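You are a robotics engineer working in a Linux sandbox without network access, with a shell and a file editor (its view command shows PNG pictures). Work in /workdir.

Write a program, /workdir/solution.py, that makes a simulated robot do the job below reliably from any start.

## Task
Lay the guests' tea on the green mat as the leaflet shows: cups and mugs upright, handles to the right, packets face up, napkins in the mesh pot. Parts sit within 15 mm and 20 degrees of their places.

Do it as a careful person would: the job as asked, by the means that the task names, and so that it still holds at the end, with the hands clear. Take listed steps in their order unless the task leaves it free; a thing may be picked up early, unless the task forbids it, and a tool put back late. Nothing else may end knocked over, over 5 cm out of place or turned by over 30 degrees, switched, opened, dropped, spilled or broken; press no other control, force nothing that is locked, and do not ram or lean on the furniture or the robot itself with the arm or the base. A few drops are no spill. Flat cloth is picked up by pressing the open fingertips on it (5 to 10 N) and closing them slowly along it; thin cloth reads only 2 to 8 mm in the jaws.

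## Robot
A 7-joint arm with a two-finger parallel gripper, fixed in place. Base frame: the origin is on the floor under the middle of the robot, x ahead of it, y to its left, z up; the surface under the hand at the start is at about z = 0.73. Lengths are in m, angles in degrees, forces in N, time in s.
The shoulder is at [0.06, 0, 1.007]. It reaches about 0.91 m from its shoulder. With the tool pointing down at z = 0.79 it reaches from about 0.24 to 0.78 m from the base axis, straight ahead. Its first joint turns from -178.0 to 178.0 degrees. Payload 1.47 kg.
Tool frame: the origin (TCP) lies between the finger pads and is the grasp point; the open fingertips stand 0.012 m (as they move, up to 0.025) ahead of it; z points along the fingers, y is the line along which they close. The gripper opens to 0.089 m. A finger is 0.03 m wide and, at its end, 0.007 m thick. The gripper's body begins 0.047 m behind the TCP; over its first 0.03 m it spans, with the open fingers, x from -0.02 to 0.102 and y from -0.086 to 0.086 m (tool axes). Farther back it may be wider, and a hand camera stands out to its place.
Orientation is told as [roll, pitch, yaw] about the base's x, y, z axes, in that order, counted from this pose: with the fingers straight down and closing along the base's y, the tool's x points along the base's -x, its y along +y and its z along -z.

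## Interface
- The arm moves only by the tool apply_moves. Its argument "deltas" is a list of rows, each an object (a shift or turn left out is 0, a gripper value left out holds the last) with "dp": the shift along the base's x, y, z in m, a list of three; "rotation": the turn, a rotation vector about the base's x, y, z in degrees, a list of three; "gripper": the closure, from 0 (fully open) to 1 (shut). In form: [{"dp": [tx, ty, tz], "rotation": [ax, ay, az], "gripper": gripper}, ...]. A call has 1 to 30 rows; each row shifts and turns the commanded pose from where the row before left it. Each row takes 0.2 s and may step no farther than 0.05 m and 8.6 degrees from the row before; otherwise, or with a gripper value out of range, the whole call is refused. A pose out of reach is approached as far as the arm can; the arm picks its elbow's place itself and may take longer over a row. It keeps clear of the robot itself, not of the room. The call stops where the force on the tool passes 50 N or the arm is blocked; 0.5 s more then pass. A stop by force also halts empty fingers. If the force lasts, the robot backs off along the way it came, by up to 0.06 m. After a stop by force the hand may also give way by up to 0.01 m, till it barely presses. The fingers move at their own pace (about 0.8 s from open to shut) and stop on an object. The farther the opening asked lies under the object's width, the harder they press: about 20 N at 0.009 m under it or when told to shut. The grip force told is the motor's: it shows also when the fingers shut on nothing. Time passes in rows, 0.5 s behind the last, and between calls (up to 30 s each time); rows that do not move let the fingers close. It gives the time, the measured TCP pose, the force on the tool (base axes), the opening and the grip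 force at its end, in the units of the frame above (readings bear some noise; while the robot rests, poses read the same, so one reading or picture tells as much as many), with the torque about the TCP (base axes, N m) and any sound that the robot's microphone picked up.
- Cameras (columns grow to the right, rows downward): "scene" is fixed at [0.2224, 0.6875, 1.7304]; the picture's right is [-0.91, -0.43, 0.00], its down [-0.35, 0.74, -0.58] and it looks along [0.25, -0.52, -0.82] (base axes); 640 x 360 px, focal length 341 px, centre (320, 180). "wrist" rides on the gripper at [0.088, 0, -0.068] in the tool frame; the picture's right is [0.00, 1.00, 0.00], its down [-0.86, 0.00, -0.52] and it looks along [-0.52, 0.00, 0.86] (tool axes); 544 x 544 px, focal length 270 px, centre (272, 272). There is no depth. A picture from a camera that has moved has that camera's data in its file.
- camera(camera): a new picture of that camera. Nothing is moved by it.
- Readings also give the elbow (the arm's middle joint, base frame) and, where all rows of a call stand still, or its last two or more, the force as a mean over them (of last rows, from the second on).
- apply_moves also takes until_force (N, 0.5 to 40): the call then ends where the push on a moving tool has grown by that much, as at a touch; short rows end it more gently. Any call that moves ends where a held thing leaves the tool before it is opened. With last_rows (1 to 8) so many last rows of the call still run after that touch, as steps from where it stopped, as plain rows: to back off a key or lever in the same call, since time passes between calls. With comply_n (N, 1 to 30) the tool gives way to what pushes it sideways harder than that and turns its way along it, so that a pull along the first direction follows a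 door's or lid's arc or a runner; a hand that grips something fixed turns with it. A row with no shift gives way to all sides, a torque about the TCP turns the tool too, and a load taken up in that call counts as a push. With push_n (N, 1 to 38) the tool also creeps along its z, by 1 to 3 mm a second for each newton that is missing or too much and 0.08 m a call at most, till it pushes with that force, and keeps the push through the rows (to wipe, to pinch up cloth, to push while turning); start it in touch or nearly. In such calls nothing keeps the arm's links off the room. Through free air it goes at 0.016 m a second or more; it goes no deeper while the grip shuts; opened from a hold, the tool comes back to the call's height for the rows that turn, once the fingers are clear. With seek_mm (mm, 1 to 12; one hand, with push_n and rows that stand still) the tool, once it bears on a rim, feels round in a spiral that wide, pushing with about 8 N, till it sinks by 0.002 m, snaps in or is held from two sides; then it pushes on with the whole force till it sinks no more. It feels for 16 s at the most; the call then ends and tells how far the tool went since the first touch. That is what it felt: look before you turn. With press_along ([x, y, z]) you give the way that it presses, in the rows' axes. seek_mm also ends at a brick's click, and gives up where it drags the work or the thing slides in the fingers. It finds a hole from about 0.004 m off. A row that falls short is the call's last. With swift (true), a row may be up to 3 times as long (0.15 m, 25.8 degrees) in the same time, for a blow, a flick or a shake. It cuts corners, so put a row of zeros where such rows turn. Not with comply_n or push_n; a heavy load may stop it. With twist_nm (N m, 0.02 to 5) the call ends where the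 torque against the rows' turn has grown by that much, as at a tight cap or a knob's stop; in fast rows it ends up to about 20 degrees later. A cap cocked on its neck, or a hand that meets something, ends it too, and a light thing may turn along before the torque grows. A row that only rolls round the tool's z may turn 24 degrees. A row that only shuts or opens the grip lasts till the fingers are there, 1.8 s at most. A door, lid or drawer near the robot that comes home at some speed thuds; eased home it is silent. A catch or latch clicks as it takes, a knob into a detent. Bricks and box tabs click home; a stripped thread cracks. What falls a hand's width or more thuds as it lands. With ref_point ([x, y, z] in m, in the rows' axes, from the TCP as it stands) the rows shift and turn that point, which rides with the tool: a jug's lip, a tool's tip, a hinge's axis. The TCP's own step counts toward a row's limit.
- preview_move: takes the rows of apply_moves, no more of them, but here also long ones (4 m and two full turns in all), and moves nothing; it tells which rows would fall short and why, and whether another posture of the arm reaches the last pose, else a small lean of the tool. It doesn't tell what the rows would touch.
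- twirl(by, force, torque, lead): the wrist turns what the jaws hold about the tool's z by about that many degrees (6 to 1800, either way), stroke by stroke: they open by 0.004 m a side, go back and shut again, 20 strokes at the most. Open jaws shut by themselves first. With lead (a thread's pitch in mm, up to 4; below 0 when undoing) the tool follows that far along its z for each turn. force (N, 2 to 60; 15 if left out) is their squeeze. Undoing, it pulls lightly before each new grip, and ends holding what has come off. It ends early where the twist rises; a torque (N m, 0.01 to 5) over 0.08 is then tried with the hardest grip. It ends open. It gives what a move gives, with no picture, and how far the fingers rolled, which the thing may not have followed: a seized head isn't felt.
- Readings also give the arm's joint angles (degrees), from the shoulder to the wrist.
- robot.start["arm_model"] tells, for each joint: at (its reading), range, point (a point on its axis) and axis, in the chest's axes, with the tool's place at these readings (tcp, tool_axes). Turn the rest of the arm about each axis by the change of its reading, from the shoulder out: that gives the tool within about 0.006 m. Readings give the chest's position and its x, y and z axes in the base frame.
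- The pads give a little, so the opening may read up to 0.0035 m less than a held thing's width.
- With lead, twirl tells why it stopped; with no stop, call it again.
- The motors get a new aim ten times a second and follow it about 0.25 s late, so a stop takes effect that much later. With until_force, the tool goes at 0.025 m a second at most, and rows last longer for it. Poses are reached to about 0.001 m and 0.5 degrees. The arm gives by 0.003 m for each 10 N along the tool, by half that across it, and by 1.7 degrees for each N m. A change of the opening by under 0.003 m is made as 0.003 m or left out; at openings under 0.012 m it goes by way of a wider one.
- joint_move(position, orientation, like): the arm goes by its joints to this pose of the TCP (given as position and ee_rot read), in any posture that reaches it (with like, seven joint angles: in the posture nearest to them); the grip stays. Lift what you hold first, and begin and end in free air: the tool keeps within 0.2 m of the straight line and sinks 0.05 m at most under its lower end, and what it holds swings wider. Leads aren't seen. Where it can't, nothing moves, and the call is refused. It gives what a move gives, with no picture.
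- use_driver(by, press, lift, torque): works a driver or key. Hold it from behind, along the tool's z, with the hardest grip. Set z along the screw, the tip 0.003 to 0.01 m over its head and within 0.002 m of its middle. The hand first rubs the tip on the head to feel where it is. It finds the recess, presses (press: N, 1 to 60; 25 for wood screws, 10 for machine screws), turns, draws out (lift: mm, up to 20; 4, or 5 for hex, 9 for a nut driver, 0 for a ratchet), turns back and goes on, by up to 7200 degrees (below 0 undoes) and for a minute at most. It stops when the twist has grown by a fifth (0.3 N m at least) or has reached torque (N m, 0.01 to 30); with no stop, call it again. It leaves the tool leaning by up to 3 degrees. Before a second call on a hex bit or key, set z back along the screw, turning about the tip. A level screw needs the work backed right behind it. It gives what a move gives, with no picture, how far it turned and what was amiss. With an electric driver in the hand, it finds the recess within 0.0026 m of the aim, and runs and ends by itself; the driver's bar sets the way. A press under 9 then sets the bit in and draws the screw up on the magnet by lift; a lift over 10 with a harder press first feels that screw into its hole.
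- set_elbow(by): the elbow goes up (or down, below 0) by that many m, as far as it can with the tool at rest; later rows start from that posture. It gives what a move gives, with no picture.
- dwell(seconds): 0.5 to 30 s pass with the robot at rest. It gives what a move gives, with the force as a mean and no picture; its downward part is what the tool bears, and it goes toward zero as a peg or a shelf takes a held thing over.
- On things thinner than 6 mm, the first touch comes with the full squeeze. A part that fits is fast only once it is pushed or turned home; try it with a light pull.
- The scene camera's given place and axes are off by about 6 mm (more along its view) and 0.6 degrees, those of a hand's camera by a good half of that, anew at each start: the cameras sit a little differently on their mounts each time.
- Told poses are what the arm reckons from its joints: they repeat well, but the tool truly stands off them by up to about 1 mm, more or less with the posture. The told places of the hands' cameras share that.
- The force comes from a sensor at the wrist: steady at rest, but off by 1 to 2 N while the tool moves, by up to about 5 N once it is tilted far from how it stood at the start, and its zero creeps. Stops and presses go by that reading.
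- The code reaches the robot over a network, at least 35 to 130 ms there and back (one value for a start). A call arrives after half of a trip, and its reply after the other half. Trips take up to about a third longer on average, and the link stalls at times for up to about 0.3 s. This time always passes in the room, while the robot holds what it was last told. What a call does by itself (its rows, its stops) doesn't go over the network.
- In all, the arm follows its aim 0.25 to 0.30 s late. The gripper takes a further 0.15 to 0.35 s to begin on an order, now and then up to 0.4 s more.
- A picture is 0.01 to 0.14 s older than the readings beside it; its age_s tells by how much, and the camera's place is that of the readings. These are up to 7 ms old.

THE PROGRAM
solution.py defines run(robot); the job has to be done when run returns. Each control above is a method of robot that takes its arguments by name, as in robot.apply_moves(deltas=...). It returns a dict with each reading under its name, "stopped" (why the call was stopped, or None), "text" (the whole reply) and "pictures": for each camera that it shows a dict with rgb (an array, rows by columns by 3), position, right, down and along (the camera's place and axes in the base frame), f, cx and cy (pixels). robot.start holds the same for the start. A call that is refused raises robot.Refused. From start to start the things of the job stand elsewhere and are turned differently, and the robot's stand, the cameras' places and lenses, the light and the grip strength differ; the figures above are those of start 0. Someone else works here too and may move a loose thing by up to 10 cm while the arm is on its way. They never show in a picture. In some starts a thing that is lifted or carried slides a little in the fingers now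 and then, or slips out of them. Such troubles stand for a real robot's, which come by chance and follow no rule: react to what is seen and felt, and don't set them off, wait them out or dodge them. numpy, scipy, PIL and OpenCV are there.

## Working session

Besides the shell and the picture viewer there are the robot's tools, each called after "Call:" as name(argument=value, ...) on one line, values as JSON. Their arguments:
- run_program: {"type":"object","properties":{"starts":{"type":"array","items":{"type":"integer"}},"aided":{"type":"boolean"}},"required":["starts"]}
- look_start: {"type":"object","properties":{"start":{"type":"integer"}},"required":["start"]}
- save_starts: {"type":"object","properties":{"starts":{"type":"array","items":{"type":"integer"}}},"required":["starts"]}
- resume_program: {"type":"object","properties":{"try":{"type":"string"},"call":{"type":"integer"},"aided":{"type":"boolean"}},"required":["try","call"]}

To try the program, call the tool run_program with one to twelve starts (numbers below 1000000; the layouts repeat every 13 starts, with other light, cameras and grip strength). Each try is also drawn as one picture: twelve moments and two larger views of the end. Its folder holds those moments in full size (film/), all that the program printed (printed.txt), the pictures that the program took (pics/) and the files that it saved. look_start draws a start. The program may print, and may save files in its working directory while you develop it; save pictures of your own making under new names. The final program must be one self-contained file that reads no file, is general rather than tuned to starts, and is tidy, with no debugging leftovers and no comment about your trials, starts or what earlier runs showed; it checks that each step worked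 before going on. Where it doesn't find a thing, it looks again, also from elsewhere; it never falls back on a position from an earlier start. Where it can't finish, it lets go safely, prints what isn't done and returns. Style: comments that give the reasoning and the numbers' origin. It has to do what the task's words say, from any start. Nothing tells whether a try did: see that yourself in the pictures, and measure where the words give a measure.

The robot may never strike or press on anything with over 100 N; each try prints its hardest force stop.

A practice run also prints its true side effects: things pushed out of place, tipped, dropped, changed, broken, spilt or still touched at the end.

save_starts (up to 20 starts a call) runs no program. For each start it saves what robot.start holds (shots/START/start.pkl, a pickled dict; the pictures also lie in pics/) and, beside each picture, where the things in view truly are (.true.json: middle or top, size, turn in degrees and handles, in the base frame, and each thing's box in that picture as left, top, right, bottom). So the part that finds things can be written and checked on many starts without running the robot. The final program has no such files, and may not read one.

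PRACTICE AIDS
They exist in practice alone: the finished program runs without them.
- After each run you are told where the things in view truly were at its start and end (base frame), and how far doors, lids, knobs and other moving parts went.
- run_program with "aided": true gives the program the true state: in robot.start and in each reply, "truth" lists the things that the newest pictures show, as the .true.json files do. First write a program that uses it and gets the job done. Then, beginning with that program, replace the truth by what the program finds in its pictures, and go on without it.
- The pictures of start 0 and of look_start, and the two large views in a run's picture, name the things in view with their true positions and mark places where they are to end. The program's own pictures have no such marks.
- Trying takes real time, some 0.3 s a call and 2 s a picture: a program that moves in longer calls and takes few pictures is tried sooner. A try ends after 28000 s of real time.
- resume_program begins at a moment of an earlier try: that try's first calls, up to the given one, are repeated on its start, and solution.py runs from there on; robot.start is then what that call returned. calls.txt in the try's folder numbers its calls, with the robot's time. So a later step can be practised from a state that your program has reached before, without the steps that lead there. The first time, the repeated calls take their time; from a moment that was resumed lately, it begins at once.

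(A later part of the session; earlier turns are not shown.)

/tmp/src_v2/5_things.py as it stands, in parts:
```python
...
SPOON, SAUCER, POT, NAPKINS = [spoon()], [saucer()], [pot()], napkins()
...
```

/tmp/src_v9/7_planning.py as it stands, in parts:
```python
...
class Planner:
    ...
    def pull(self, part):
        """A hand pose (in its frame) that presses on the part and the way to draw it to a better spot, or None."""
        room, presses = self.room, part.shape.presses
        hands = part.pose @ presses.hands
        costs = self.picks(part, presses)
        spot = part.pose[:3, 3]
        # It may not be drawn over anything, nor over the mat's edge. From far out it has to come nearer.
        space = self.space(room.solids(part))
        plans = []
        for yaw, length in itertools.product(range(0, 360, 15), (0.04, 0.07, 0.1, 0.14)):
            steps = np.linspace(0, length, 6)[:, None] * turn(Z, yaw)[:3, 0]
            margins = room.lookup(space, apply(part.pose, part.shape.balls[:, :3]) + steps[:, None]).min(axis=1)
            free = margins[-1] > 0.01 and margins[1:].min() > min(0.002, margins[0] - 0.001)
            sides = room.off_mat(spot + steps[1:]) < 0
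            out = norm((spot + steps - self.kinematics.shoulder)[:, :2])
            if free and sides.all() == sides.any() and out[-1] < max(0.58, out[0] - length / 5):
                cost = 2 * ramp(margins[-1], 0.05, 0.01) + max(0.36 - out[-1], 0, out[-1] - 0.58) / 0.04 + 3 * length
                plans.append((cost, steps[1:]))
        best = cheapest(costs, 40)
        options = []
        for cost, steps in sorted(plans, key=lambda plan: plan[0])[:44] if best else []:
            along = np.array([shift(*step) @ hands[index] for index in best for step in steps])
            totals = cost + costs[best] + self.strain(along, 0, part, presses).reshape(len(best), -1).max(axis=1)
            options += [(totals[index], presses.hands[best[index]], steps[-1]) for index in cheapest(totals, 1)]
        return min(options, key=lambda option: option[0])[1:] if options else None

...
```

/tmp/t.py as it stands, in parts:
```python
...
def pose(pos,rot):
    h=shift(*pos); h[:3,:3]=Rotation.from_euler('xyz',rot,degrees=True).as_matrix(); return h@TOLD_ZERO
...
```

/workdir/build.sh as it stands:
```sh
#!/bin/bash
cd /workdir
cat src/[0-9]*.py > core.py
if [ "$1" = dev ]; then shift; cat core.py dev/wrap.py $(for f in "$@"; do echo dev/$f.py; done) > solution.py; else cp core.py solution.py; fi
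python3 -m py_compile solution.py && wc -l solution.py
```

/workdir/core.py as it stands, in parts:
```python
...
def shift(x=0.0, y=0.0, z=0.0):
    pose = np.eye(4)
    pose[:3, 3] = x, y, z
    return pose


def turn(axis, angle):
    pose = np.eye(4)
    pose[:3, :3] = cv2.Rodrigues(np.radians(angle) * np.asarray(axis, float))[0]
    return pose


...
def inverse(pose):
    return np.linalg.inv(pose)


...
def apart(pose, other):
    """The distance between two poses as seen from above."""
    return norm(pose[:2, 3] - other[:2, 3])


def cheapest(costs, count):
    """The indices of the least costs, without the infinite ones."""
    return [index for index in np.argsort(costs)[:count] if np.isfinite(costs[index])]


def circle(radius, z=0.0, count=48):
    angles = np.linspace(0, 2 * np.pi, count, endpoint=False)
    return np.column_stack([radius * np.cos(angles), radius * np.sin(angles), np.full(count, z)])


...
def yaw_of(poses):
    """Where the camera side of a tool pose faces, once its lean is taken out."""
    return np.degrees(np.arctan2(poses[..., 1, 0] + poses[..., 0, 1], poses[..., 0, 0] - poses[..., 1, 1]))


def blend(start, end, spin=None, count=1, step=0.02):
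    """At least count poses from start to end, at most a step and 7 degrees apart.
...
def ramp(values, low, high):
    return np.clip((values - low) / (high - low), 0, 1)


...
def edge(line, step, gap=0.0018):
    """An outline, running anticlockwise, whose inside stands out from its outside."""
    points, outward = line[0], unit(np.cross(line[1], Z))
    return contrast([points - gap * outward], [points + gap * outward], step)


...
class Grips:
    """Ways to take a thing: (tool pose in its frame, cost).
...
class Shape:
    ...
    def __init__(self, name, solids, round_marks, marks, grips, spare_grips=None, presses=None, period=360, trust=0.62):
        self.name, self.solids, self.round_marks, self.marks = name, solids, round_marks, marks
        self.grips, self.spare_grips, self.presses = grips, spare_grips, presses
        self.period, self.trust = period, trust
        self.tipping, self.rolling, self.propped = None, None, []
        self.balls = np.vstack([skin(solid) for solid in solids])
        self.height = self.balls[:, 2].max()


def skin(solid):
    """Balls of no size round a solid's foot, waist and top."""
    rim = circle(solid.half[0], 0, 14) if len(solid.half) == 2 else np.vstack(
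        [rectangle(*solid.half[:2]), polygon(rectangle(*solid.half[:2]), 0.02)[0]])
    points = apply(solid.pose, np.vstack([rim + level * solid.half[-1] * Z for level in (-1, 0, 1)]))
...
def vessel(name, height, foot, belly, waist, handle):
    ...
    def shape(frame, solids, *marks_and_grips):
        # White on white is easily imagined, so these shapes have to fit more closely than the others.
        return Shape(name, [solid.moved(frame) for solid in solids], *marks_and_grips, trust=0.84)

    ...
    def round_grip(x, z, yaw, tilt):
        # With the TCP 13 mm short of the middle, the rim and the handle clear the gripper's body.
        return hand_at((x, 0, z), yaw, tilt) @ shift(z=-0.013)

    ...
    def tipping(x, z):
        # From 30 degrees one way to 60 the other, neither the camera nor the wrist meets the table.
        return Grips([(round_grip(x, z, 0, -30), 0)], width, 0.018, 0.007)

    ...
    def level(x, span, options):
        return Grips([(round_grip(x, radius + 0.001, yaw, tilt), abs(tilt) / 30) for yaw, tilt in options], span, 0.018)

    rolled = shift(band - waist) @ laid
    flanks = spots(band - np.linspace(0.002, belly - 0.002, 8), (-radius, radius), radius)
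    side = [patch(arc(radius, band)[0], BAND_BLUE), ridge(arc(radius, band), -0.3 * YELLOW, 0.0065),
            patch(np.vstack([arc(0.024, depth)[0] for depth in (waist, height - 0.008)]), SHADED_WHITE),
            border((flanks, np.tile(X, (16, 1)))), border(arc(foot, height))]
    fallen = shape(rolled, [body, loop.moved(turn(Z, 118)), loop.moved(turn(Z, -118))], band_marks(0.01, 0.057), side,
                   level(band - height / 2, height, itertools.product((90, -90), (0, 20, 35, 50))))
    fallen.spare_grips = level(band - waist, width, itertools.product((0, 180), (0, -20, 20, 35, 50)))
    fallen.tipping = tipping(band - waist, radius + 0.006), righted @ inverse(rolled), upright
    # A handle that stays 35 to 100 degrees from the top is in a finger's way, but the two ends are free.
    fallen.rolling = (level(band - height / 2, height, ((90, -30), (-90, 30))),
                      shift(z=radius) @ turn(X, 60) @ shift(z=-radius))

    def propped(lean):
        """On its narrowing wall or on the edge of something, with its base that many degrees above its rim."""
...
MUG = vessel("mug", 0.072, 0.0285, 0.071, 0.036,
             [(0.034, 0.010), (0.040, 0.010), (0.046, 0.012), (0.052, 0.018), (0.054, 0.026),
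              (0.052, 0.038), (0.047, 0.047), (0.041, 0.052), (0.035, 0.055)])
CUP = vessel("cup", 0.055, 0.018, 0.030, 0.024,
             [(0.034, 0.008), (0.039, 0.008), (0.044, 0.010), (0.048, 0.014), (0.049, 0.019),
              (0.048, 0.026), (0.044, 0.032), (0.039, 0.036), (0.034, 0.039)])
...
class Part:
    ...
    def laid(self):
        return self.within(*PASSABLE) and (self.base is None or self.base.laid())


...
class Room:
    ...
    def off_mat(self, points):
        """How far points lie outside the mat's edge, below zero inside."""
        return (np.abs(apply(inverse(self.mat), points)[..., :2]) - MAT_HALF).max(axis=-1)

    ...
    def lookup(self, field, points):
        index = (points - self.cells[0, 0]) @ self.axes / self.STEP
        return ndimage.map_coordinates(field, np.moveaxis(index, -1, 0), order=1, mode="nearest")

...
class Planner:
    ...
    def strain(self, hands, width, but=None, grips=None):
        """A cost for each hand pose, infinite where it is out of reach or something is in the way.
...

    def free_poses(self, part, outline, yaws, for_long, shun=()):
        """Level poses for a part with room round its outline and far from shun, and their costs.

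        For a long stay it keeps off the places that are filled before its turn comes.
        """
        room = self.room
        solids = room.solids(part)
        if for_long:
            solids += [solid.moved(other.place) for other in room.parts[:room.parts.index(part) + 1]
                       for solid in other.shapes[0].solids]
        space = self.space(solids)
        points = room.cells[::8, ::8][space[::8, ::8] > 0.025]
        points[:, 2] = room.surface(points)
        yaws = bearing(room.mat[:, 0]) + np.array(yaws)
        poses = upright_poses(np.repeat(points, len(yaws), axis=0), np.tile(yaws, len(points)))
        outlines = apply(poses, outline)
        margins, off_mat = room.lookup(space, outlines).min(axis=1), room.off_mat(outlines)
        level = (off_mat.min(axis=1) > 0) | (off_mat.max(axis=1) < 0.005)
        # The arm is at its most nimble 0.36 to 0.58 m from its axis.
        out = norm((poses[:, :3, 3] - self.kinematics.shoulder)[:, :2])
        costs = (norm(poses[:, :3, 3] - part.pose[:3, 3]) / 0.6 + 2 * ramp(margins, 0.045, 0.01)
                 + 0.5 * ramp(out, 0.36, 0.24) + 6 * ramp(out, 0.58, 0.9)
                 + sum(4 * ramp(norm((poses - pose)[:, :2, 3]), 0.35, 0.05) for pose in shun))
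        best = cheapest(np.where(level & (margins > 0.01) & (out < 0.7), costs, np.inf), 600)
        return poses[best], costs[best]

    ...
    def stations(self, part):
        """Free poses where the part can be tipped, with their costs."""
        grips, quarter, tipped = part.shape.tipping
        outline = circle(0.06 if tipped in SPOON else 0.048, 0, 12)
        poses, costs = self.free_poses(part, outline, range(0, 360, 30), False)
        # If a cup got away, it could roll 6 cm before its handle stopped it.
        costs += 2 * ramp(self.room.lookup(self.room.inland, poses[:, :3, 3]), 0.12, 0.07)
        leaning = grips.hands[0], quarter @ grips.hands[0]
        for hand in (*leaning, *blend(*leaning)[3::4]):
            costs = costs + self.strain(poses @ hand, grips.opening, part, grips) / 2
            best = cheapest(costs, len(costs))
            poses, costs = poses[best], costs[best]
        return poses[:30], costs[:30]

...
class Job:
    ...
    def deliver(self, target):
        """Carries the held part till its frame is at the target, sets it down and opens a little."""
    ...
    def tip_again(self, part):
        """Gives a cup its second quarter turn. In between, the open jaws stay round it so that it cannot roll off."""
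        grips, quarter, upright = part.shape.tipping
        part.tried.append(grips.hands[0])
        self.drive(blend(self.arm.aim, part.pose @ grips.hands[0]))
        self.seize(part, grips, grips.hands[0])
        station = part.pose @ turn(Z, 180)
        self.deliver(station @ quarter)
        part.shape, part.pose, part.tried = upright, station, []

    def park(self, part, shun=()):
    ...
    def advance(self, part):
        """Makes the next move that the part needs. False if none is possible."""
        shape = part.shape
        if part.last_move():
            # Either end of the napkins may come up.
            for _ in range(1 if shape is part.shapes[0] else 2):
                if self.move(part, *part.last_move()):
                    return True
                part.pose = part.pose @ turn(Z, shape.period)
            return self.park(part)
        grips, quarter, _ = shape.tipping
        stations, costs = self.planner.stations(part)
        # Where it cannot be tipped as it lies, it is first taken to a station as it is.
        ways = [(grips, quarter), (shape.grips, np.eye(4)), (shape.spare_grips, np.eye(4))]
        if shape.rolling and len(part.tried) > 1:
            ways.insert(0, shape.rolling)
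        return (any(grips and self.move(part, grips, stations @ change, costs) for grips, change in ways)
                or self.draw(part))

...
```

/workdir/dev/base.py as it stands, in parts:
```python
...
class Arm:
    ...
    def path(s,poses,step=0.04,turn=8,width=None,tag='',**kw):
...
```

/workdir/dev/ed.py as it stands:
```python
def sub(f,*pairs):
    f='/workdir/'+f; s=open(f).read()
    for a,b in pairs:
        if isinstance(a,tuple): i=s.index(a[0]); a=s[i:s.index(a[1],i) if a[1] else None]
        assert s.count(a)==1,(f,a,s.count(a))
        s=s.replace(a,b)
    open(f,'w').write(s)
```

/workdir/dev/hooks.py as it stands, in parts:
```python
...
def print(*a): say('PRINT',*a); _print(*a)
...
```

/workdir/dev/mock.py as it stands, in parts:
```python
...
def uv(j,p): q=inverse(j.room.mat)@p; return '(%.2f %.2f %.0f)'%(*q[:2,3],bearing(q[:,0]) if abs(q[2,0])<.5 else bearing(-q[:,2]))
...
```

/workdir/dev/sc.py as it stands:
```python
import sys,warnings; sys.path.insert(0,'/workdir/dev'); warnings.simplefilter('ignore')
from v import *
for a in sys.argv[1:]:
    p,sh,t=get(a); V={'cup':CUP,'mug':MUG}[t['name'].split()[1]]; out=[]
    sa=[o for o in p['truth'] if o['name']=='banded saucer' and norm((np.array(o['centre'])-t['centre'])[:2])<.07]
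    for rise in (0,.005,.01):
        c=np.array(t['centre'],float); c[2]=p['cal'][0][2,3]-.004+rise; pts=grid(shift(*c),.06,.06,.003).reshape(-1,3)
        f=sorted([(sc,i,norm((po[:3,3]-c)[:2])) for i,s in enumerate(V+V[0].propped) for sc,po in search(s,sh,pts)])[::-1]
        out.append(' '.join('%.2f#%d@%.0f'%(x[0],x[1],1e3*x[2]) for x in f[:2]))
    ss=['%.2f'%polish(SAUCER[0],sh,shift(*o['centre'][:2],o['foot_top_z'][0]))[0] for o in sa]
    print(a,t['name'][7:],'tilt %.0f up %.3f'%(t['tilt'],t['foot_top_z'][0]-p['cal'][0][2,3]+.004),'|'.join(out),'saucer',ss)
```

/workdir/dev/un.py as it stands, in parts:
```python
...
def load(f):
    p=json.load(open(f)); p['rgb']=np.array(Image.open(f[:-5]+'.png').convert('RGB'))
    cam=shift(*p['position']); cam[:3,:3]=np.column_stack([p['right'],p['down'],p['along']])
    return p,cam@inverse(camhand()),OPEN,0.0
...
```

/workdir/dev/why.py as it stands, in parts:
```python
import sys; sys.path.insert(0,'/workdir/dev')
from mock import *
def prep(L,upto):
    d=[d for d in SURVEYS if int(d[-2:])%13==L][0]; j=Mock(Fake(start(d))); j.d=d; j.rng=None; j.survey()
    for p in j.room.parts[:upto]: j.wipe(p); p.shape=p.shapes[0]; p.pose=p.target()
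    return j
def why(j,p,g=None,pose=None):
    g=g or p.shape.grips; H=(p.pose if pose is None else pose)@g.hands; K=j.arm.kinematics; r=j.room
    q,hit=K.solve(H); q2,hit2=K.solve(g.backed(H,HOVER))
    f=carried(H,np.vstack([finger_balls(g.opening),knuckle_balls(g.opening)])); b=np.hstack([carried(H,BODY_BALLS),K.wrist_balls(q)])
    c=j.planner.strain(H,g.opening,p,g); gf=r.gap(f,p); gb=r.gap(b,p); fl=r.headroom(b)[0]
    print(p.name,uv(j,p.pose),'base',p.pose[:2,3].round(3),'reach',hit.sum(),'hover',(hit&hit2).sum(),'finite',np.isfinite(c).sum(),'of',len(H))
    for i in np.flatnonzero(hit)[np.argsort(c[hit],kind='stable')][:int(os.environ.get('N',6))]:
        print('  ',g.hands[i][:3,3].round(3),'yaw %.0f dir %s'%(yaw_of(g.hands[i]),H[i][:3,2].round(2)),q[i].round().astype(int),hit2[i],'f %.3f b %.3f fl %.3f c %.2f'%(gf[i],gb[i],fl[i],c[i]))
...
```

```bash
cd /workdir; grep -h "SLIDE\|MISHAP" runs/049*/log.txt | sort -s -k3,3 -k2,2 | cut -c7-170
```

```text
A mat lean 20 moved -0.05 turn 1 [-1.3, 1.8, -0.1] stopped in row 27: the force on the tool passed its limit at 50 N (the read
A mat lean 20 moved -0.03 turn 0 [-1.7, 1.7, 3.1] 
A mat lean 20 moved 0.01 turn 3 [-0.4, -0.8, -0.2] 
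A mat lean 20 moved -0.01 turn 0 [-1.5, -1.2, 1.2] 
B mat lean 0 moved 0.53 turn 0 [1.2, 0.7, 3.0] 
B mat lean 0 moved 0.06 turn 0 [0.5, 1.8, 5.4] 
B mat lean 0 moved 0.53 turn 0 [2.0, -0.7, 4.2] 
B mat lean 0 moved 0.55 turn 0 [1.5, -0.5, 3.7] 
C mat lean 20 moved -0.01 turn 1 [-1.6, 1.1, 2.8, -0.7, 0.9, 0.0] 
C mat lean 20 moved 0.01 turn 1 [-1.5, 1.3, 2.9, -0.9, 1.6, 0.3] 
C mat lean 20 moved -0.01 turn 0 [-1.2, -1.1, 2.1, -0.7, -0.9, -0.4] 
C mat lean 20 moved 0.01 turn 0 [-1.2, -1.4, 2.0, -0.5, -0.8, -0.8] 
D mat lean 0 moved 0.00 turn 1 [-1.4, 1.1, 2.4, 0.5, 1.9, 3.4] 
D mat lean 0 moved 0.00 turn 0 [-1.2, 1.0, 2.8, 0.8, 1.8, 3.9] 
D mat lean 0 moved 0.01 turn 1 [-1.1, -1.0, 2.0, 1.3, -1.1, 4.0] 
D mat lean 0 moved 0.94 turn 1 [-0.2, -0.8, 1.1, -0.7, -3.1, 2.6] 
E mat lean 0 moved 0.01 turn 1 [-0.6, 1.7, 1.0] stopped in row 28: the force on the tool passed its limit at 50 N (the read
E mat lean 0 moved 0.00 turn 0 [-0.2, 0.4, 3.4] 
E mat lean 0 moved 0.01 turn 0 [0.0, -1.2, 3.5] 
E mat lean 0 moved -0.00 turn 0 [-0.5, -0.6, -0.9] 
A table lean 20 moved 0.96 turn 0 [-0.1, -0.8, 3.4] 
A table lean 20 moved 0.95 turn 0 [0.0, 1.2, 3.9] 
A table lean 20 moved 0.96 turn 1 [-0.3, -0.8, 3.7] 
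A table lean 20 moved 0.91 turn 0 [-0.8, 2.1, 4.8] 
A table lean 20 moved 0.99 turn 0 [-0.7, -1.0, 3.7] 
A table lean 20 moved 0.91 turn 0 [-0.5, 2.2, 3.9] 
A table lean 20 moved 1.01 turn 0 [-0.9, 0.3, 3.1] 
A table lean 20 moved 0.91 turn 0 [-0.2, -1.6, 4.3] 
A table lean 20 moved 0.96 turn 0 [0.8, 1.5, 4.4] 
A table lean 20 moved 0.98 turn 0 [-0.2, 0.4, 3.5] 
A table lean 20 moved 0.99 turn 0 [0.3, 1.3, 4.0] 
A table lean 20 moved 0.93 turn 0 [0.1, -1.3, 3.9] 
A table lean 20 moved 0.97 turn 1 [0.0, 1.3, 3.9] 
A table lean 20 moved 0.95 turn 0 [-0.6, -1.6, 4.4] 
B table lean 0 moved 0.92 turn 1 [-0.4, 1.6, 4.8] 
B table lean 0 moved 0.94 turn 1 [-0.1, -0.6, 3.8] 
B table lean 0 moved 0.96 turn 1 [-0.4, 2.0, 4.7] 
B table lean 0 moved 0.95 turn 1 [-0.4, -0.9, 3.6] 
B table lean 0 moved 0.94 turn 0 [-0.1, 1.9, 3.1] 
B table lean 0 moved 0.97 turn 1 [-0.5, -0.4, 3.0] 
B table lean 0 moved 0.93 turn 1 [-0.7, 1.7, 2.8] 
B table lean 0 moved 0.95 turn 0 [0.3, 0.9, 3.2] 
B table lean 0 moved 0.91 turn 1 [0.2, -1.1, 4.1] 
B table lean 0 moved 0.93 turn 0 [-0.2, 1.9, 4.5] 
B table lean 0 moved 0.90 turn 0 [-0.6, -1.5, 3.7] 
B table lean 0 moved 0.96 turn 0 [-0.4, 1.4, 3.9] 
B table lean 0 moved 0.93 turn 0 [-0.6, -1.1, 3.5] 
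B table lean 0 moved 1.00 turn 0 [0.0, 0.3, 3.8] 
C table lean 20 moved 1.07 turn 0 [-0.4, 0.1, 1.6, -0.4, -1.1, 2.5] 
C table lean 20 moved 0.96 turn 1 [-0.2, 0.1, 2.6, 0.1, 1.5, 2.7] 
C table lean 20 moved 1.06 turn 0 [-0.6, 0.8, 2.2, -0.4, -0.4, 3.2] 
C table lean 20 moved 0.95 turn 0 [-0.5, 0.3, 2.2, 0.0, 1.6, 2.6] 
C table lean 20 moved 1.07 turn 0 [-0.8, 0.4, 2.8, -0.4, 0.0, 2.4] 
C table lean 20 moved 0.93 turn 1 [-0.7, 0.3, 2.6, -0.6, 2.0, 3.4] 
C table lean 20 moved 1.05 turn 0 [-0.9, 1.0, 2.8, -1.2, 0.1, 3.0] 
C table lean 20 moved 1.04 turn 0 [-0.1, -0.3, 2.3, 0.3, -0.9, 2.8] 
C table lean 20 moved 1.02 turn 1 [-0.1, -0.2, 2.5, 0.3, 1.4, 2.8] 
C table lean 20 moved 1.00 turn 1 [-0.2, 0.0, 2.0, 0.6, -0.9, 2.9] 
C table lean 20 moved 0.96 turn 1 [-0.3, 0.1, 2.4, -0.4, 1.2, 3.4] 
C table lean 20 moved 0.99 turn 0 [-0.6, 0.2, 2.2, -0.8, -0.8, 2.4] 
C table lean 20 moved 0.99 turn 1 [-0.9, 0.0, 2.2, -0.4, 1.1, 3.0] 
C table lean 20 moved 1.03 turn 0 [-0.2, -1.1, 2.1, -0.4, -1.6, 2.9] 
D table lean 0 moved 0.96 turn 0 [-0.2, 0.1, 2.0, 0.0, 1.2, 2.9] 
D table lean 0 moved 1.04 turn 0 [0.0, 0.2, 1.6, -0.5, -0.9, 2.7] 
D table lean 0 moved 0.96 turn 0 [-0.5, 0.9, 2.1, -0.2, 1.6, 3.1] 
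D table lean 0 moved 1.01 turn 0 [-0.2, 0.2, 1.9, -0.3, -0.6, 2.7] 
D table lean 0 moved 0.95 turn 1 [0.0, 1.1, 1.9, 0.0, 1.6, 3.3] 
D table lean 0 moved 1.03 turn 0 [-0.5, 0.8, 1.9, -0.9, -0.4, 3.0] 
D table lean 0 moved 0.94 turn 1 [-0.6, 1.0, 2.3, -0.9, 2.2, 3.2] 
D table lean 0 moved 0.99 turn 0 [0.6, -0.4, 1.9, -0.2, 1.2, 2.8] 
D table lean 0 moved 1.01 turn 1 [-0.3, 0.2, 1.9, -0.1, -0.7, 2.4] 
D table lean 0 moved 1.01 turn 0 [-0.6, 0.2, 1.8, 0.2, 0.9, 2.6] 
D table lean 0 moved 1.03 turn 1 [-0.7, 0.4, 1.6, -0.1, -1.0, 2.2] 
D table lean 0 moved 0.99 turn 1 [-0.6, 0.1, 1.8, -0.2, 0.9, 2.3] 
D table lean 0 moved 1.03 turn 1 [0.5, -0.2, 2.2, -0.3, -1.0, 2.6] 
D table lean 0 moved 0.95 turn 1 [-0.2, -1.1, 1.6, -0.1, 0.4, 2.5] 
E table lean 0 moved 0.99 turn 0 [-0.3, -1.3, 4.0] 
E table lean 0 moved 0.92 turn 0 [-0.2, 2.1, 6.7] 
E table lean 0 moved 0.96 turn 0 [-0.1, -0.7, 3.6] 
E table lean 0 moved 0.93 turn 0 [-0.1, 1.4, 3.8] 
E table lean 0 moved 0.98 turn 0 [-0.8, -0.5, 4.3] 
E table lean 0 moved 0.89 turn 0 [-0.5, 2.0, 3.4] 
E table lean 0 moved 0.98 turn 1 [-1.2, 0.0, 4.1] 
E table lean 0 moved 0.93 turn 0 [-0.1, -1.1, 4.0] 
E table lean 0 moved 0.97 turn 0 [0.2, 1.6, 3.4] 
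E table lean 0 moved 0.90 turn 0 [0.0, -1.3, 3.7] 
E table lean 0 moved 0.94 turn 0 [-0.1, 1.5, 4.4] 
E table lean 0 moved 0.93 turn 0 [0.0, -1.0, 3.9] 
E table lean 0 moved 0.93 turn 0 [-0.4, 1.2, 3.9] 
E table lean 0 moved 0.94 turn 0 [-0.7, -2.2, 4.0] 
```

```bash
cd /workdir; python3 dev/sc.py 167:115 167:116 167:117 167:118 167:119; grep -A12 "DROP cup" runs/048_start161/log.txt | grep -v "apply\|set_e" | sed -n 1,16p | cut -c1-140; python3 - <<'EOF'
import pickle,glob
for k in range(66,120):
    p=pickle.load(open('/workdir/runs/048_start161/p%03d.pkl'%k,'rb'))
    c=[(t['centre'],t['tilt']) for t in p['truth'] if t['name']=='banded cup' and t['tilt']!=180]
    if c: print(k,c)
EOF
```

```text
167:115 cup tilt 151 up -0.002 0.88#11@26 0.84#1@23|0.86#11@25 0.84#1@22|0.85#11@27 0.84#1@20 saucer ['0.88']
167:116 cup tilt 151 up -0.002 0.79#7@64 0.78#7@78|0.80#7@61 0.78#1@21|0.79#7@59 0.79#1@12 saucer ['0.87']
167:117 cup tilt 151 up -0.002 0.81#6@55 0.80#7@57|0.82#6@62 0.80#6@53|0.82#7@74 0.81#6@58 saucer ['0.77']
167:118 cup tilt 151 up -0.002 0.78#1@15 0.77#1@15|0.83#1@22 0.76#9@64|0.83#1@22 0.75#7@80 saucer ['0.85']
167:119 cup tilt 151 up -0.002 0.82#1@21 0.78#1@9|0.83#1@23 0.78#1@9|0.83#1@21 0.79#1@14 saucer ['0.80']
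DROP cup (0.102 0.366 0.093 155)
PRINT mishap fetch cup | forced drop 56
  #511 pic 66 look cup
  finds [(0.96, 2, '(0.106 0.328 -0.004 34)')]
--
DROP cup (-0.091 -0.092 0.099 -24)
PRINT mishap fetch cup | forced drop 1
  #538 pic 68 look cup
  finds []
  #540 pic 69 look cup
--
DROP cup (-0.101 0.475 0.075 165)
PRINT mishap fetch cup | forced drop 7
  #774 pic 121 look cup
  finds []
--
66 [([0.511, 0.363, 0.756], 88)]
67 [([0.511, 0.363, 0.756], 88)]
68 [([0.363, -0.043, 0.028], 0)]
69 [([0.363, -0.043, 0.028], 0)]
70 [([0.363, -0.043, 0.028], 0)]
71 [([0.363, -0.043, 0.028], 0)]
72 [([0.363, -0.043, 0.028], 0)]
73 [([0.363, -0.043, 0.028], 0)]
74 [([0.363, -0.043, 0.028], 0)]
75 [([0.363, -0.043, 0.028], 0)]
76 [([0.363, -0.043, 0.028], 0)]
77 [([0.363, -0.043, 0.028], 0)]
78 [([0.363, -0.043, 0.028], 0)]
79 [([0.363, -0.043, 0.028], 0)]
80 [([0.363, -0.043, 0.028], 0)]
81 [([0.363, -0.043, 0.028], 0)]
82 [([0.363, -0.043, 0.028], 0)]
83 [([0.363, -0.043, 0.028], 0)]
84 [([0.363, -0.043, 0.028], 0)]
85 [([0.363, -0.043, 0.028], 0)]
86 [([0.363, -0.043, 0.028], 0)]
87 [([0.363, -0.043, 0.028], 0)]
88 [([0.363, -0.043, 0.028], 0)]
89 [([0.363, -0.043, 0.028], 0)]
90 [([0.363, -0.043, 0.028], 0)]
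91 [([0.363, -0.043, 0.028], 0)]
92 [([0.363, -0.043, 0.028], 0)]
93 [([0.363, -0.043, 0.028], 0)]
94 [([0.363, -0.043, 0.028], 0)]
95 [([0.363, -0.043, 0.028], 0)]
96 [([0.363, -0.043, 0.028], 0)]
97 [([0.363, -0.043, 0.028], 0)]
98 [([0.363, -0.043, 0.028], 0)]
99 [([0.363, -0.043, 0.028], 0)]
100 [([0.363, -0.043, 0.028], 0)]
101 [([0.363, -0.043, 0.028], 0)]
102 [([0.363, -0.043, 0.028], 0)]
103 [([0.363, -0.043, 0.028], 0)]
104 [([0.363, -0.043, 0.028], 0)]
105 [([0.363, -0.043, 0.028], 0)]
106 [([0.363, -0.043, 0.028], 0)]
107 [([0.363, -0.043, 0.028], 0)]
108 [([0.363, -0.043, 0.028], 0)]
109 [([0.363, -0.043, 0.028], 0)]
110 [([0.363, -0.043, 0.028], 0)]
111 [([0.363, -0.043, 0.028], 0)]
112 [([0.363, -0.043, 0.028], 0)]
113 [([0.363, -0.043, 0.028], 0)]
114 [([0.363, -0.043, 0.028], 0)]
115 [([0.363, -0.043, 0.028], 0)]
116 [([0.363, -0.043, 0.028], 0)]
117 [([0.363, -0.043, 0.028], 0)]
118 [([0.363, -0.043, 0.028], 0)]
119 [([0.363, -0.043, 0.028], 0)]
```

View /workdir/runs/048_start161/film.png

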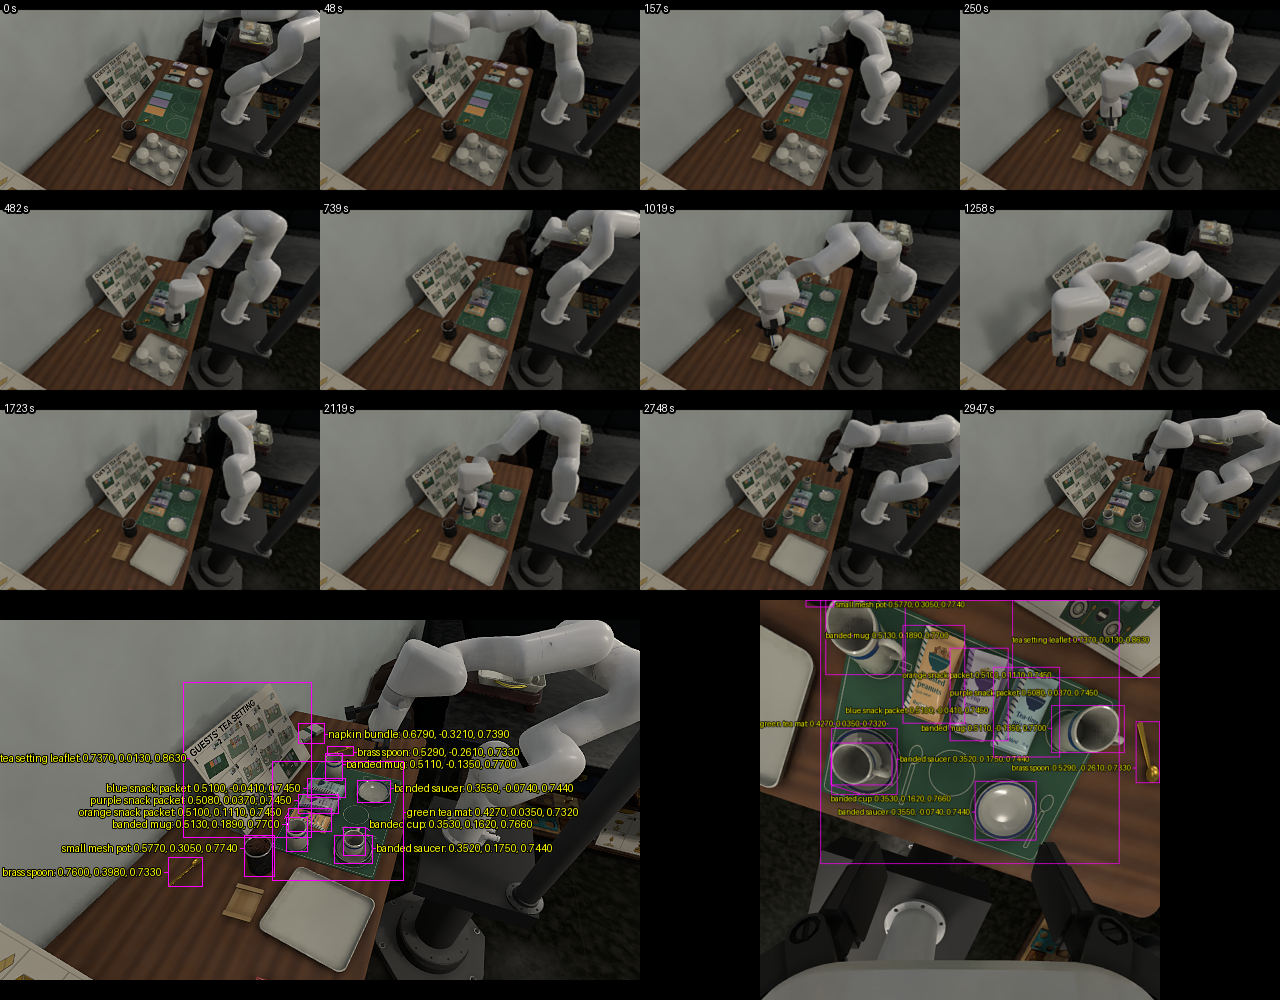

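```bash
cd /workdir; cat > /tmp/e.py <<'EOF'
import sys; sys.path.insert(0,'/workdir/dev')
from ed import sub
sub('src/7_planning.py',
('''        # It may not be drawn over anything, nor over the mat's edge. From far out it has to come nearer.
''','''        # It may not be drawn over anything. From far out it has to come nearer. The mat holds a
        # thing faster than the fingertip does, so the way has to be on the bare table.
'''),
('''            sides = room.off_mat(spot + steps[1:]) < 0
''',''),
('''free and sides.all() == sides.any() and out''','''free and room.off_mat(spot + steps).min() > 0 and out'''))
EOF
python3 /tmp/e.py; ./build.sh dev hooks edge; cat > dev/fallen.py <<'EOF'
import sys; sys.path.insert(0,'/workdir/dev')
from why import *
j=prep(3,0); p=j.room.parts[3]; p.shape=MUG[2]; p.pose=j.room.mat@shift(.162,.035,-.004)@turn(Z,85)
print(uv(j,j.room.fixtures[3].pose@shift(-.0965)))
for g in (p.shape.tipping[0],p.shape.grips,p.shape.spare_grips): why(j,p,g)
print('advance',j.advance(p),j.log)
for L in (3,6):
  for u,v in ((.16,.16),(.16,-.15),(.085,.15),(.085,-.14)):
    o=''
    for y in range(0,360,45):
        j=prep(L,3); p=j.room.parts[3]; p.shape=MUG[2]; p.pose=j.room.mat@shift(u,v,0)@turn(Z,y)@shift(.026)
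        o+='+' if j.advance(p) else '-'
    print(L,u,v,o,flush=True)
EOF
N=4 timeout 550 python3 dev/fallen.py
```

```text
2200 solution.py
(0.18 0.02 0)
mug (0.16 0.04 85) base [0.589 0.019] reach 1 hover 1 finite 0 of 1
   [-0.019  0.     0.046] yaw -0 dir [-0.04 -0.5  -0.87] [ 11  33  -1 107 -35  55 -50] True f -0.011 b 0.006 fl 0.047 c inf
mug (0.16 0.04 85) base [0.589 0.019] reach 1 hover 1 finite 0 of 8
   [-0.026  0.     0.043] yaw -90 dir [-0. -0. -1.] [ -1  27   0 115   0  38   4] True f 0.011 b -0.021 fl 0.086 c inf
mug (0.16 0.04 85) base [0.589 0.019] reach 10 hover 10 finite 0 of 10
   [-0.026  0.     0.043] yaw 0 dir [ 0. -0. -1.] [ -1  27   0 115   0  38 -86] True f -0.010 b 0.015 fl 0.086 c inf
   [-0.021  0.     0.042] yaw -0 dir [-0.03 -0.34 -0.94] [  7  30  -1 111 -27  46 -59] True f -0.011 b 0.008 fl 0.063 c inf
   [-0.03   0.     0.042] yaw 0 dir [ 0.03  0.34 -0.94] [  -9   29    2  114   29   42 -115] True f -0.010 b 0.014 fl 0.076 c inf
   [-0.033  0.     0.041] yaw 0 dir [ 0.05  0.57 -0.82] [ -15   33    2  110   44   53 -130] True f -0.012 b 0.009 fl 0.063 c inf
advance False []
3 0.16 0.16 --------
3 0.16 -0.15 --------
3 0.085 0.15 --------
3 0.085 -0.14 --------
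6 0.16 0.16 ++++++++
6 0.16 -0.15 -+-+-+-+
6 0.085 0.15 ++++++++
6 0.085 -0.14 ++++++++
```

```bash
cd /workdir; cat > dev/fallen.py <<'EOF'
import sys; sys.path.insert(0,'/workdir/dev')
from why import *
for L in range(13):
    j=prep(L,3); p=j.room.parts[3]; o=[]
    for sh in (MUG[1],MUG[2]):
        p.shape=sh; st,c=j.planner.stations(p); o.append('%d %s'%(len(st),[uv(j,s) for s in st[:2]]))
    print(L,o,flush=True)
j=prep(3,3); p=j.room.parts[3]; p.shape=MUG[2]; p.pose=j.room.mat@shift(.085,.15,0)
for g in (p.shape.tipping[0],p.shape.grips,p.shape.spare_grips): why(j,p,g)
print([(q.name,uv(j,q.pose)) for q in j.room.parts])
EOF
N=2 timeout 550 python3 dev/fallen.py
```

```text
0 ["30 ['(-0.09 0.11 -60)', '(-0.09 0.11 120)']", "4 ['(-0.09 0.11 60)', '(-0.07 0.11 60)']"]
1 ["30 ['(0.10 -0.27 60)', '(0.08 -0.27 60)']", "2 ['(0.01 -0.36 0)', '(0.03 -0.32 0)']"]
2 ["30 ['(-0.09 0.09 -60)', '(-0.09 0.09 120)']", "5 ['(0.03 -0.34 0)', '(-0.06 0.12 60)']"]
3 ["30 ['(-0.07 0.14 -60)', '(-0.09 0.16 120)']", '0 []']
4 ["30 ['(0.10 -0.27 90)', '(0.08 -0.27 90)']", "1 ['(0.05 -0.34 -0)']"]
5 ["30 ['(-0.06 0.16 -30)', '(-0.09 0.16 -30)']", "3 ['(-0.04 0.16 60)', '(-0.06 0.16 60)']"]
6 ["30 ['(-0.09 0.09 120)', '(-0.09 0.09 -60)']", "20 ['(-0.06 0.14 60)', '(-0.06 0.12 60)']"]
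7 ["30 ['(-0.07 0.14 -60)', '(-0.07 0.16 -30)']", "1 ['(-0.04 0.16 60)']"]
8 ["30 ['(-0.07 0.14 -30)', '(-0.09 0.12 -60)']", "10 ['(-0.07 0.14 60)', '(-0.06 0.11 60)']"]
9 ["30 ['(-0.09 0.07 90)', '(-0.09 0.07 -60)']", "6 ['(-0.07 -0.00 30)', '(-0.07 -0.03 30)']"]
10 ["30 ['(-0.09 0.14 120)', '(-0.09 0.12 -60)']", "7 ['(-0.04 0.16 60)', '(-0.07 0.16 60)']"]
11 ["30 ['(0.05 -0.32 -120)', '(0.05 -0.27 60)']", "2 ['(0.01 -0.27 -0)', '(-0.04 -0.12 -0)']"]
12 ["30 ['(-0.07 0.14 -60)', '(0.05 -0.27 60)']", '0 []']
mug (0.09 0.15 0) base [0.512 0.134] reach 1 hover 1 finite 0 of 1
   [-0.019  0.     0.046] yaw -0 dir [-0.5  -0.   -0.87] [ 14  34   0 101   7  74  10] True f 0.011 b 0.002 fl 0.051 c inf
mug (0.09 0.15 0) base [0.512 0.134] reach 8 hover 8 finite 8 of 8
   [-0.026  0.     0.043] yaw 90 dir [ 0.  0. -1.] [ 17  15   0 134   0  31 -73] True f 0.026 b 0.050 fl 0.090 c 0.00
   [-0.026  0.     0.043] yaw -90 dir [-0. -0. -1.] [ 17  15   0 134   0  31 107] True f 0.026 b 0.050 fl 0.090 c 0.11
mug (0.09 0.15 0) base [0.512 0.134] reach 4 hover 4 finite 4 of 10
   [-0.026  0.     0.043] yaw 0 dir [ 0. -0. -1.] [ 17  15   0 134   0  31  17] True f 0.011 b 0.050 fl 0.090 c 0.00
   [-0.026 -0.     0.043] yaw 180 dir [-0.  0. -1.] [  17   15    0  134    0   31 -163] True f 0.011 b 0.050 fl 0.090 c 0.45
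[('orange packet', '(0.08 0.07 0)'), ('purple packet', '(0.08 0.00 0)'), ('blue packet', '(0.08 -0.07 0)'), ('mug', '(0.09 0.15 0)'), ('mug', '(0.01 0.43 -169)'), ('saucer', '(-0.08 -0.25 -0)'), ('saucer', '(-0.11 -0.42 -0)'), ('cup', '(-0.09 0.32 180)'), ('cup', '(-0.10 0.42 -170)'), ('spoon', '(0.07 0.13 -125)'), ('spoon', '(0.24 0.36 -116)'), ('pot', '(0.15 0.29 -0)'), ('napkins', '(0.23 -0.32 63)')]
```

```bash
cd /workdir; cat > /tmp/e.py <<'EOF'
import sys; sys.path.insert(0,'/workdir/dev')
from ed import sub
sub('src/5_things.py',
('''        self.height = self.balls[:, 2].max()
''','''        self.height = self.balls[:, 2].max()

    def tipped(self):
        """Its frame once it is tipped on the spot, with the hand still facing the same way."""
        grips, quarter, _ = self.tipping
        return turn(Z, yaw_of(grips.hands[0]) - yaw_of(quarter @ grips.hands[0])) @ quarter
'''),
('''        return Grips([(round_grip(x, radius + 0.001, yaw, tilt), abs(tilt) / 30) for yaw, tilt in options], span, 0.018)
''','''        return Grips([(round_grip(x, radius + 0.001, yaw + skew, tilt), abs(tilt) / 30 + abs(skew) / 10)
                      for yaw, tilt in options for skew in (0, -12, 12)], span, 0.018)
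'''),
('itertools.product((90, -90), (0, 20, 35, 50))','itertools.product((90, -90), (0, -20, 20, 35, 50))'))
sub('src/7_planning.py',
('def free_poses(self, part, outline, yaws, for_long, shun=()):','def free_poses(self, part, outline, yaws, for_long, shun=(), count=600):'),
('costs, np.inf), 600)','costs, np.inf), count)'),
(('''        grips, quarter, tipped = part.shape.tipping''','''        return poses[:30], costs[:30]'''),
'''        grips, _, result = part.shape.tipping
        outline = circle(0.06 if result in SPOON else 0.048, 0, 12)
        leaning = grips.hands[0], part.shape.tipped() @ grips.hands[0]
        # Mostly the nearest poses will do, and they are checked sooner.
        for count in (600, 5000):
            poses, costs = self.free_poses(part, outline, range(0, 360, 30), False, count=count)
            # If a cup got away, it could roll 6 cm before its handle stopped it.
            costs += 2 * ramp(self.room.lookup(self.room.inland, poses[:, :3, 3]), 0.12, 0.07)
            for hand in (*leaning, *blend(*leaning)[3::4]):
                costs = costs + self.strain(poses @ hand, grips.opening, part, grips) / 2
                best = cheapest(costs, len(costs))
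                poses, costs = poses[best], costs[best]
            if len(poses) >= 10:
                break
'''))
sub('src/8_job.py',
('''        station = part.pose @ turn(Z, 180)
        self.deliver(station @ quarter)
        part.shape, part.pose, part.tried = upright, station, []
''','''        target = part.pose @ part.shape.tipped()
        self.deliver(target)
        part.shape, part.pose, part.tried = upright, target @ inverse(quarter), []
'''),
('''        grips, quarter, _ = shape.tipping
        stations, costs''','''        stations, costs'''),
('ways = [(grips, quarter), (shape.grips','ways = [(shape.tipping[0], shape.tipped()), (shape.grips'))
EOF
python3 /tmp/e.py; ./build.sh dev hooks edge; awk 'length>120' core.py; python3 - <<'EOF'
import sys; sys.path.insert(0,'/workdir')
from core import *
for n,s in (('up',CUP[1]),('lying',CUP[1].tipping[2]),('fallen',CUP[2]),('pot',POT[1]),('spoon',FACE_DOWN),('p-30',CUP[0].propped[3]),('p30',CUP[0].propped[6])):
    g,q,_=s.tipping; h=g.hands[0]; print(n,round(yaw_of(h)),round(yaw_of(q@h)),h[:3,2].round(2),(s.tipped()@h)[:3,2].round(2),(s.tipped()@h)[:3,3].round(3))
EOF
cat > dev/fallen.py <<'EOF'
import sys; sys.path.insert(0,'/workdir/dev')
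from why import *
for L in map(int,sys.argv[1:]):
  o=''; t=time.time()
  for k,u,v in ((3,.16,.16),(4,.16,-.15),(7,-.06,.03),(8,.0,.26)):
    for y in range(0,360,60):
        j=prep(L,k); p=j.room.parts[k]; p.shape=p.shapes[2]; p.pose=j.room.mat@shift(u,v,0)@turn(Z,y)@shift(.026)
        for q in j.room.parts:
            if q is not p and not q.laid() and apart(q.pose,p.pose)<.11: q.pose=shift(5)@q.pose
        o+=('+' if p.shape is p.shapes[2] else 'U') if j.advance(p) else '-'
    o+=' '
  print(L,o,'%.0fs'%(time.time()-t),flush=True)
EOF
export OMP_NUM_THREADS=1 OPENBLAS_NUM_THREADS=1; (timeout 560 python3 dev/fallen.py 3 12 1 > /tmp/o1 & timeout 560 python3 dev/fallen.py 4 9 11 > /tmp/o2; wait); cat /tmp/o1 /tmp/o2
```

```text
2209 solution.py
up 0 0 [-0.5  -0.   -0.87] [ 0.87 -0.   -0.5 ] [-0.011  0.     0.036]
lying 0 180 [-0.5  -0.   -0.87] [ 0.87  0.   -0.5 ] [-0.011  0.     0.038]
fallen 0 180 [-0.5  -0.   -0.87] [ 0.87  0.   -0.5 ] [-0.017  0.     0.038]
pot 0 0 [-0.57 -0.   -0.82] [ 0.82 -0.   -0.57] [-0.007  0.     0.076]
spoon 0 -180 [ 0.79 -0.   -0.62] [-0.85  0.   -0.53] [ 0.005 -0.     0.092]
p-30 0 180 [-0.34 -0.   -0.94] [ 0.64  0.   -0.77] [-0.008  0.     0.041]
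p30 180 180 [ 0.34  0.   -0.94] [-0.64  0.   -0.77] [ 0.008 -0.     0.034]
3 ++-++- +-++-+ UUU+UU +UU+++  98s
12 +UU+UU +++++U UUU+UU +UU+++  105s
1 +UU++U ++++++ UUU++U +UU+++  119s
4 ++U+++ ++++++ UUU++U UUUU++  106s
9 ++++++ +++++U UUU+UU +UU+++  105s
11 +UU+U+ ++++++ UU++UU UUU+++  118s
```

```bash
cd /workdir; cat dev/drop.py; ls dev
```

```text
_rng=np.random.default_rng(int(_time.time()*1000)%100000+__import__('os').getpid())
_drive=Job.drive
def _d(s,path):
    if s.held and len(path)>3 and _rng.random()<DROP:
        k=int(_rng.integers(2,len(path))); _drive(s,path[:k]); g=s.held[1]
        say('DROP',s.held[0].name,k,len(path),_uv(s,s.arm.pose@inverse(s.held[2])))
        s.arm.grip(min(OPEN,g.width+.012)); s.arm.grip(max(0,g.width-.015))
        raise Mishap('forced drop %d'%_rng.integers(99))
    _drive(s,path)
Job.drive=_d
DROP=.2
all.sh
base.py
cal3.py
cal4.py
cal_old.txt
calset.py
chk.py
cover.py
crop.py
data.py
drop.py
drops.py
e1.py
e2.py
e3.py
e4.py
e5.py
e6.py
e7.py
ed.py
edge.py
fallen.py
g.py
hooks.py
l.sh
lean.py
m.py
m2.py
mock.py
onsaucer.py
prop.py
res.py
sc.py
show.py
slide.py
stuck.py
t0.py
t1.py
t10.py
t11.py
t12.py
t13.py
t14.py
t15.py
t16.py
t17.py
t18.py
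t2.py
t3.py
t4.py
t5.py
t6.py
t7.py
t8.py
t9.py
un.py
ushow.py
v.py
vis0.py
why.py
wrap.py
```

```bash
cd /workdir; sed -i 's/^DROP=.2/DROP=.3/' dev/drop.py; ./build.sh dev hooks drop; mkdir -p /tmp/src_v10; cp src/*.py /tmp/src_v10/
```

```text
2185 solution.py
```

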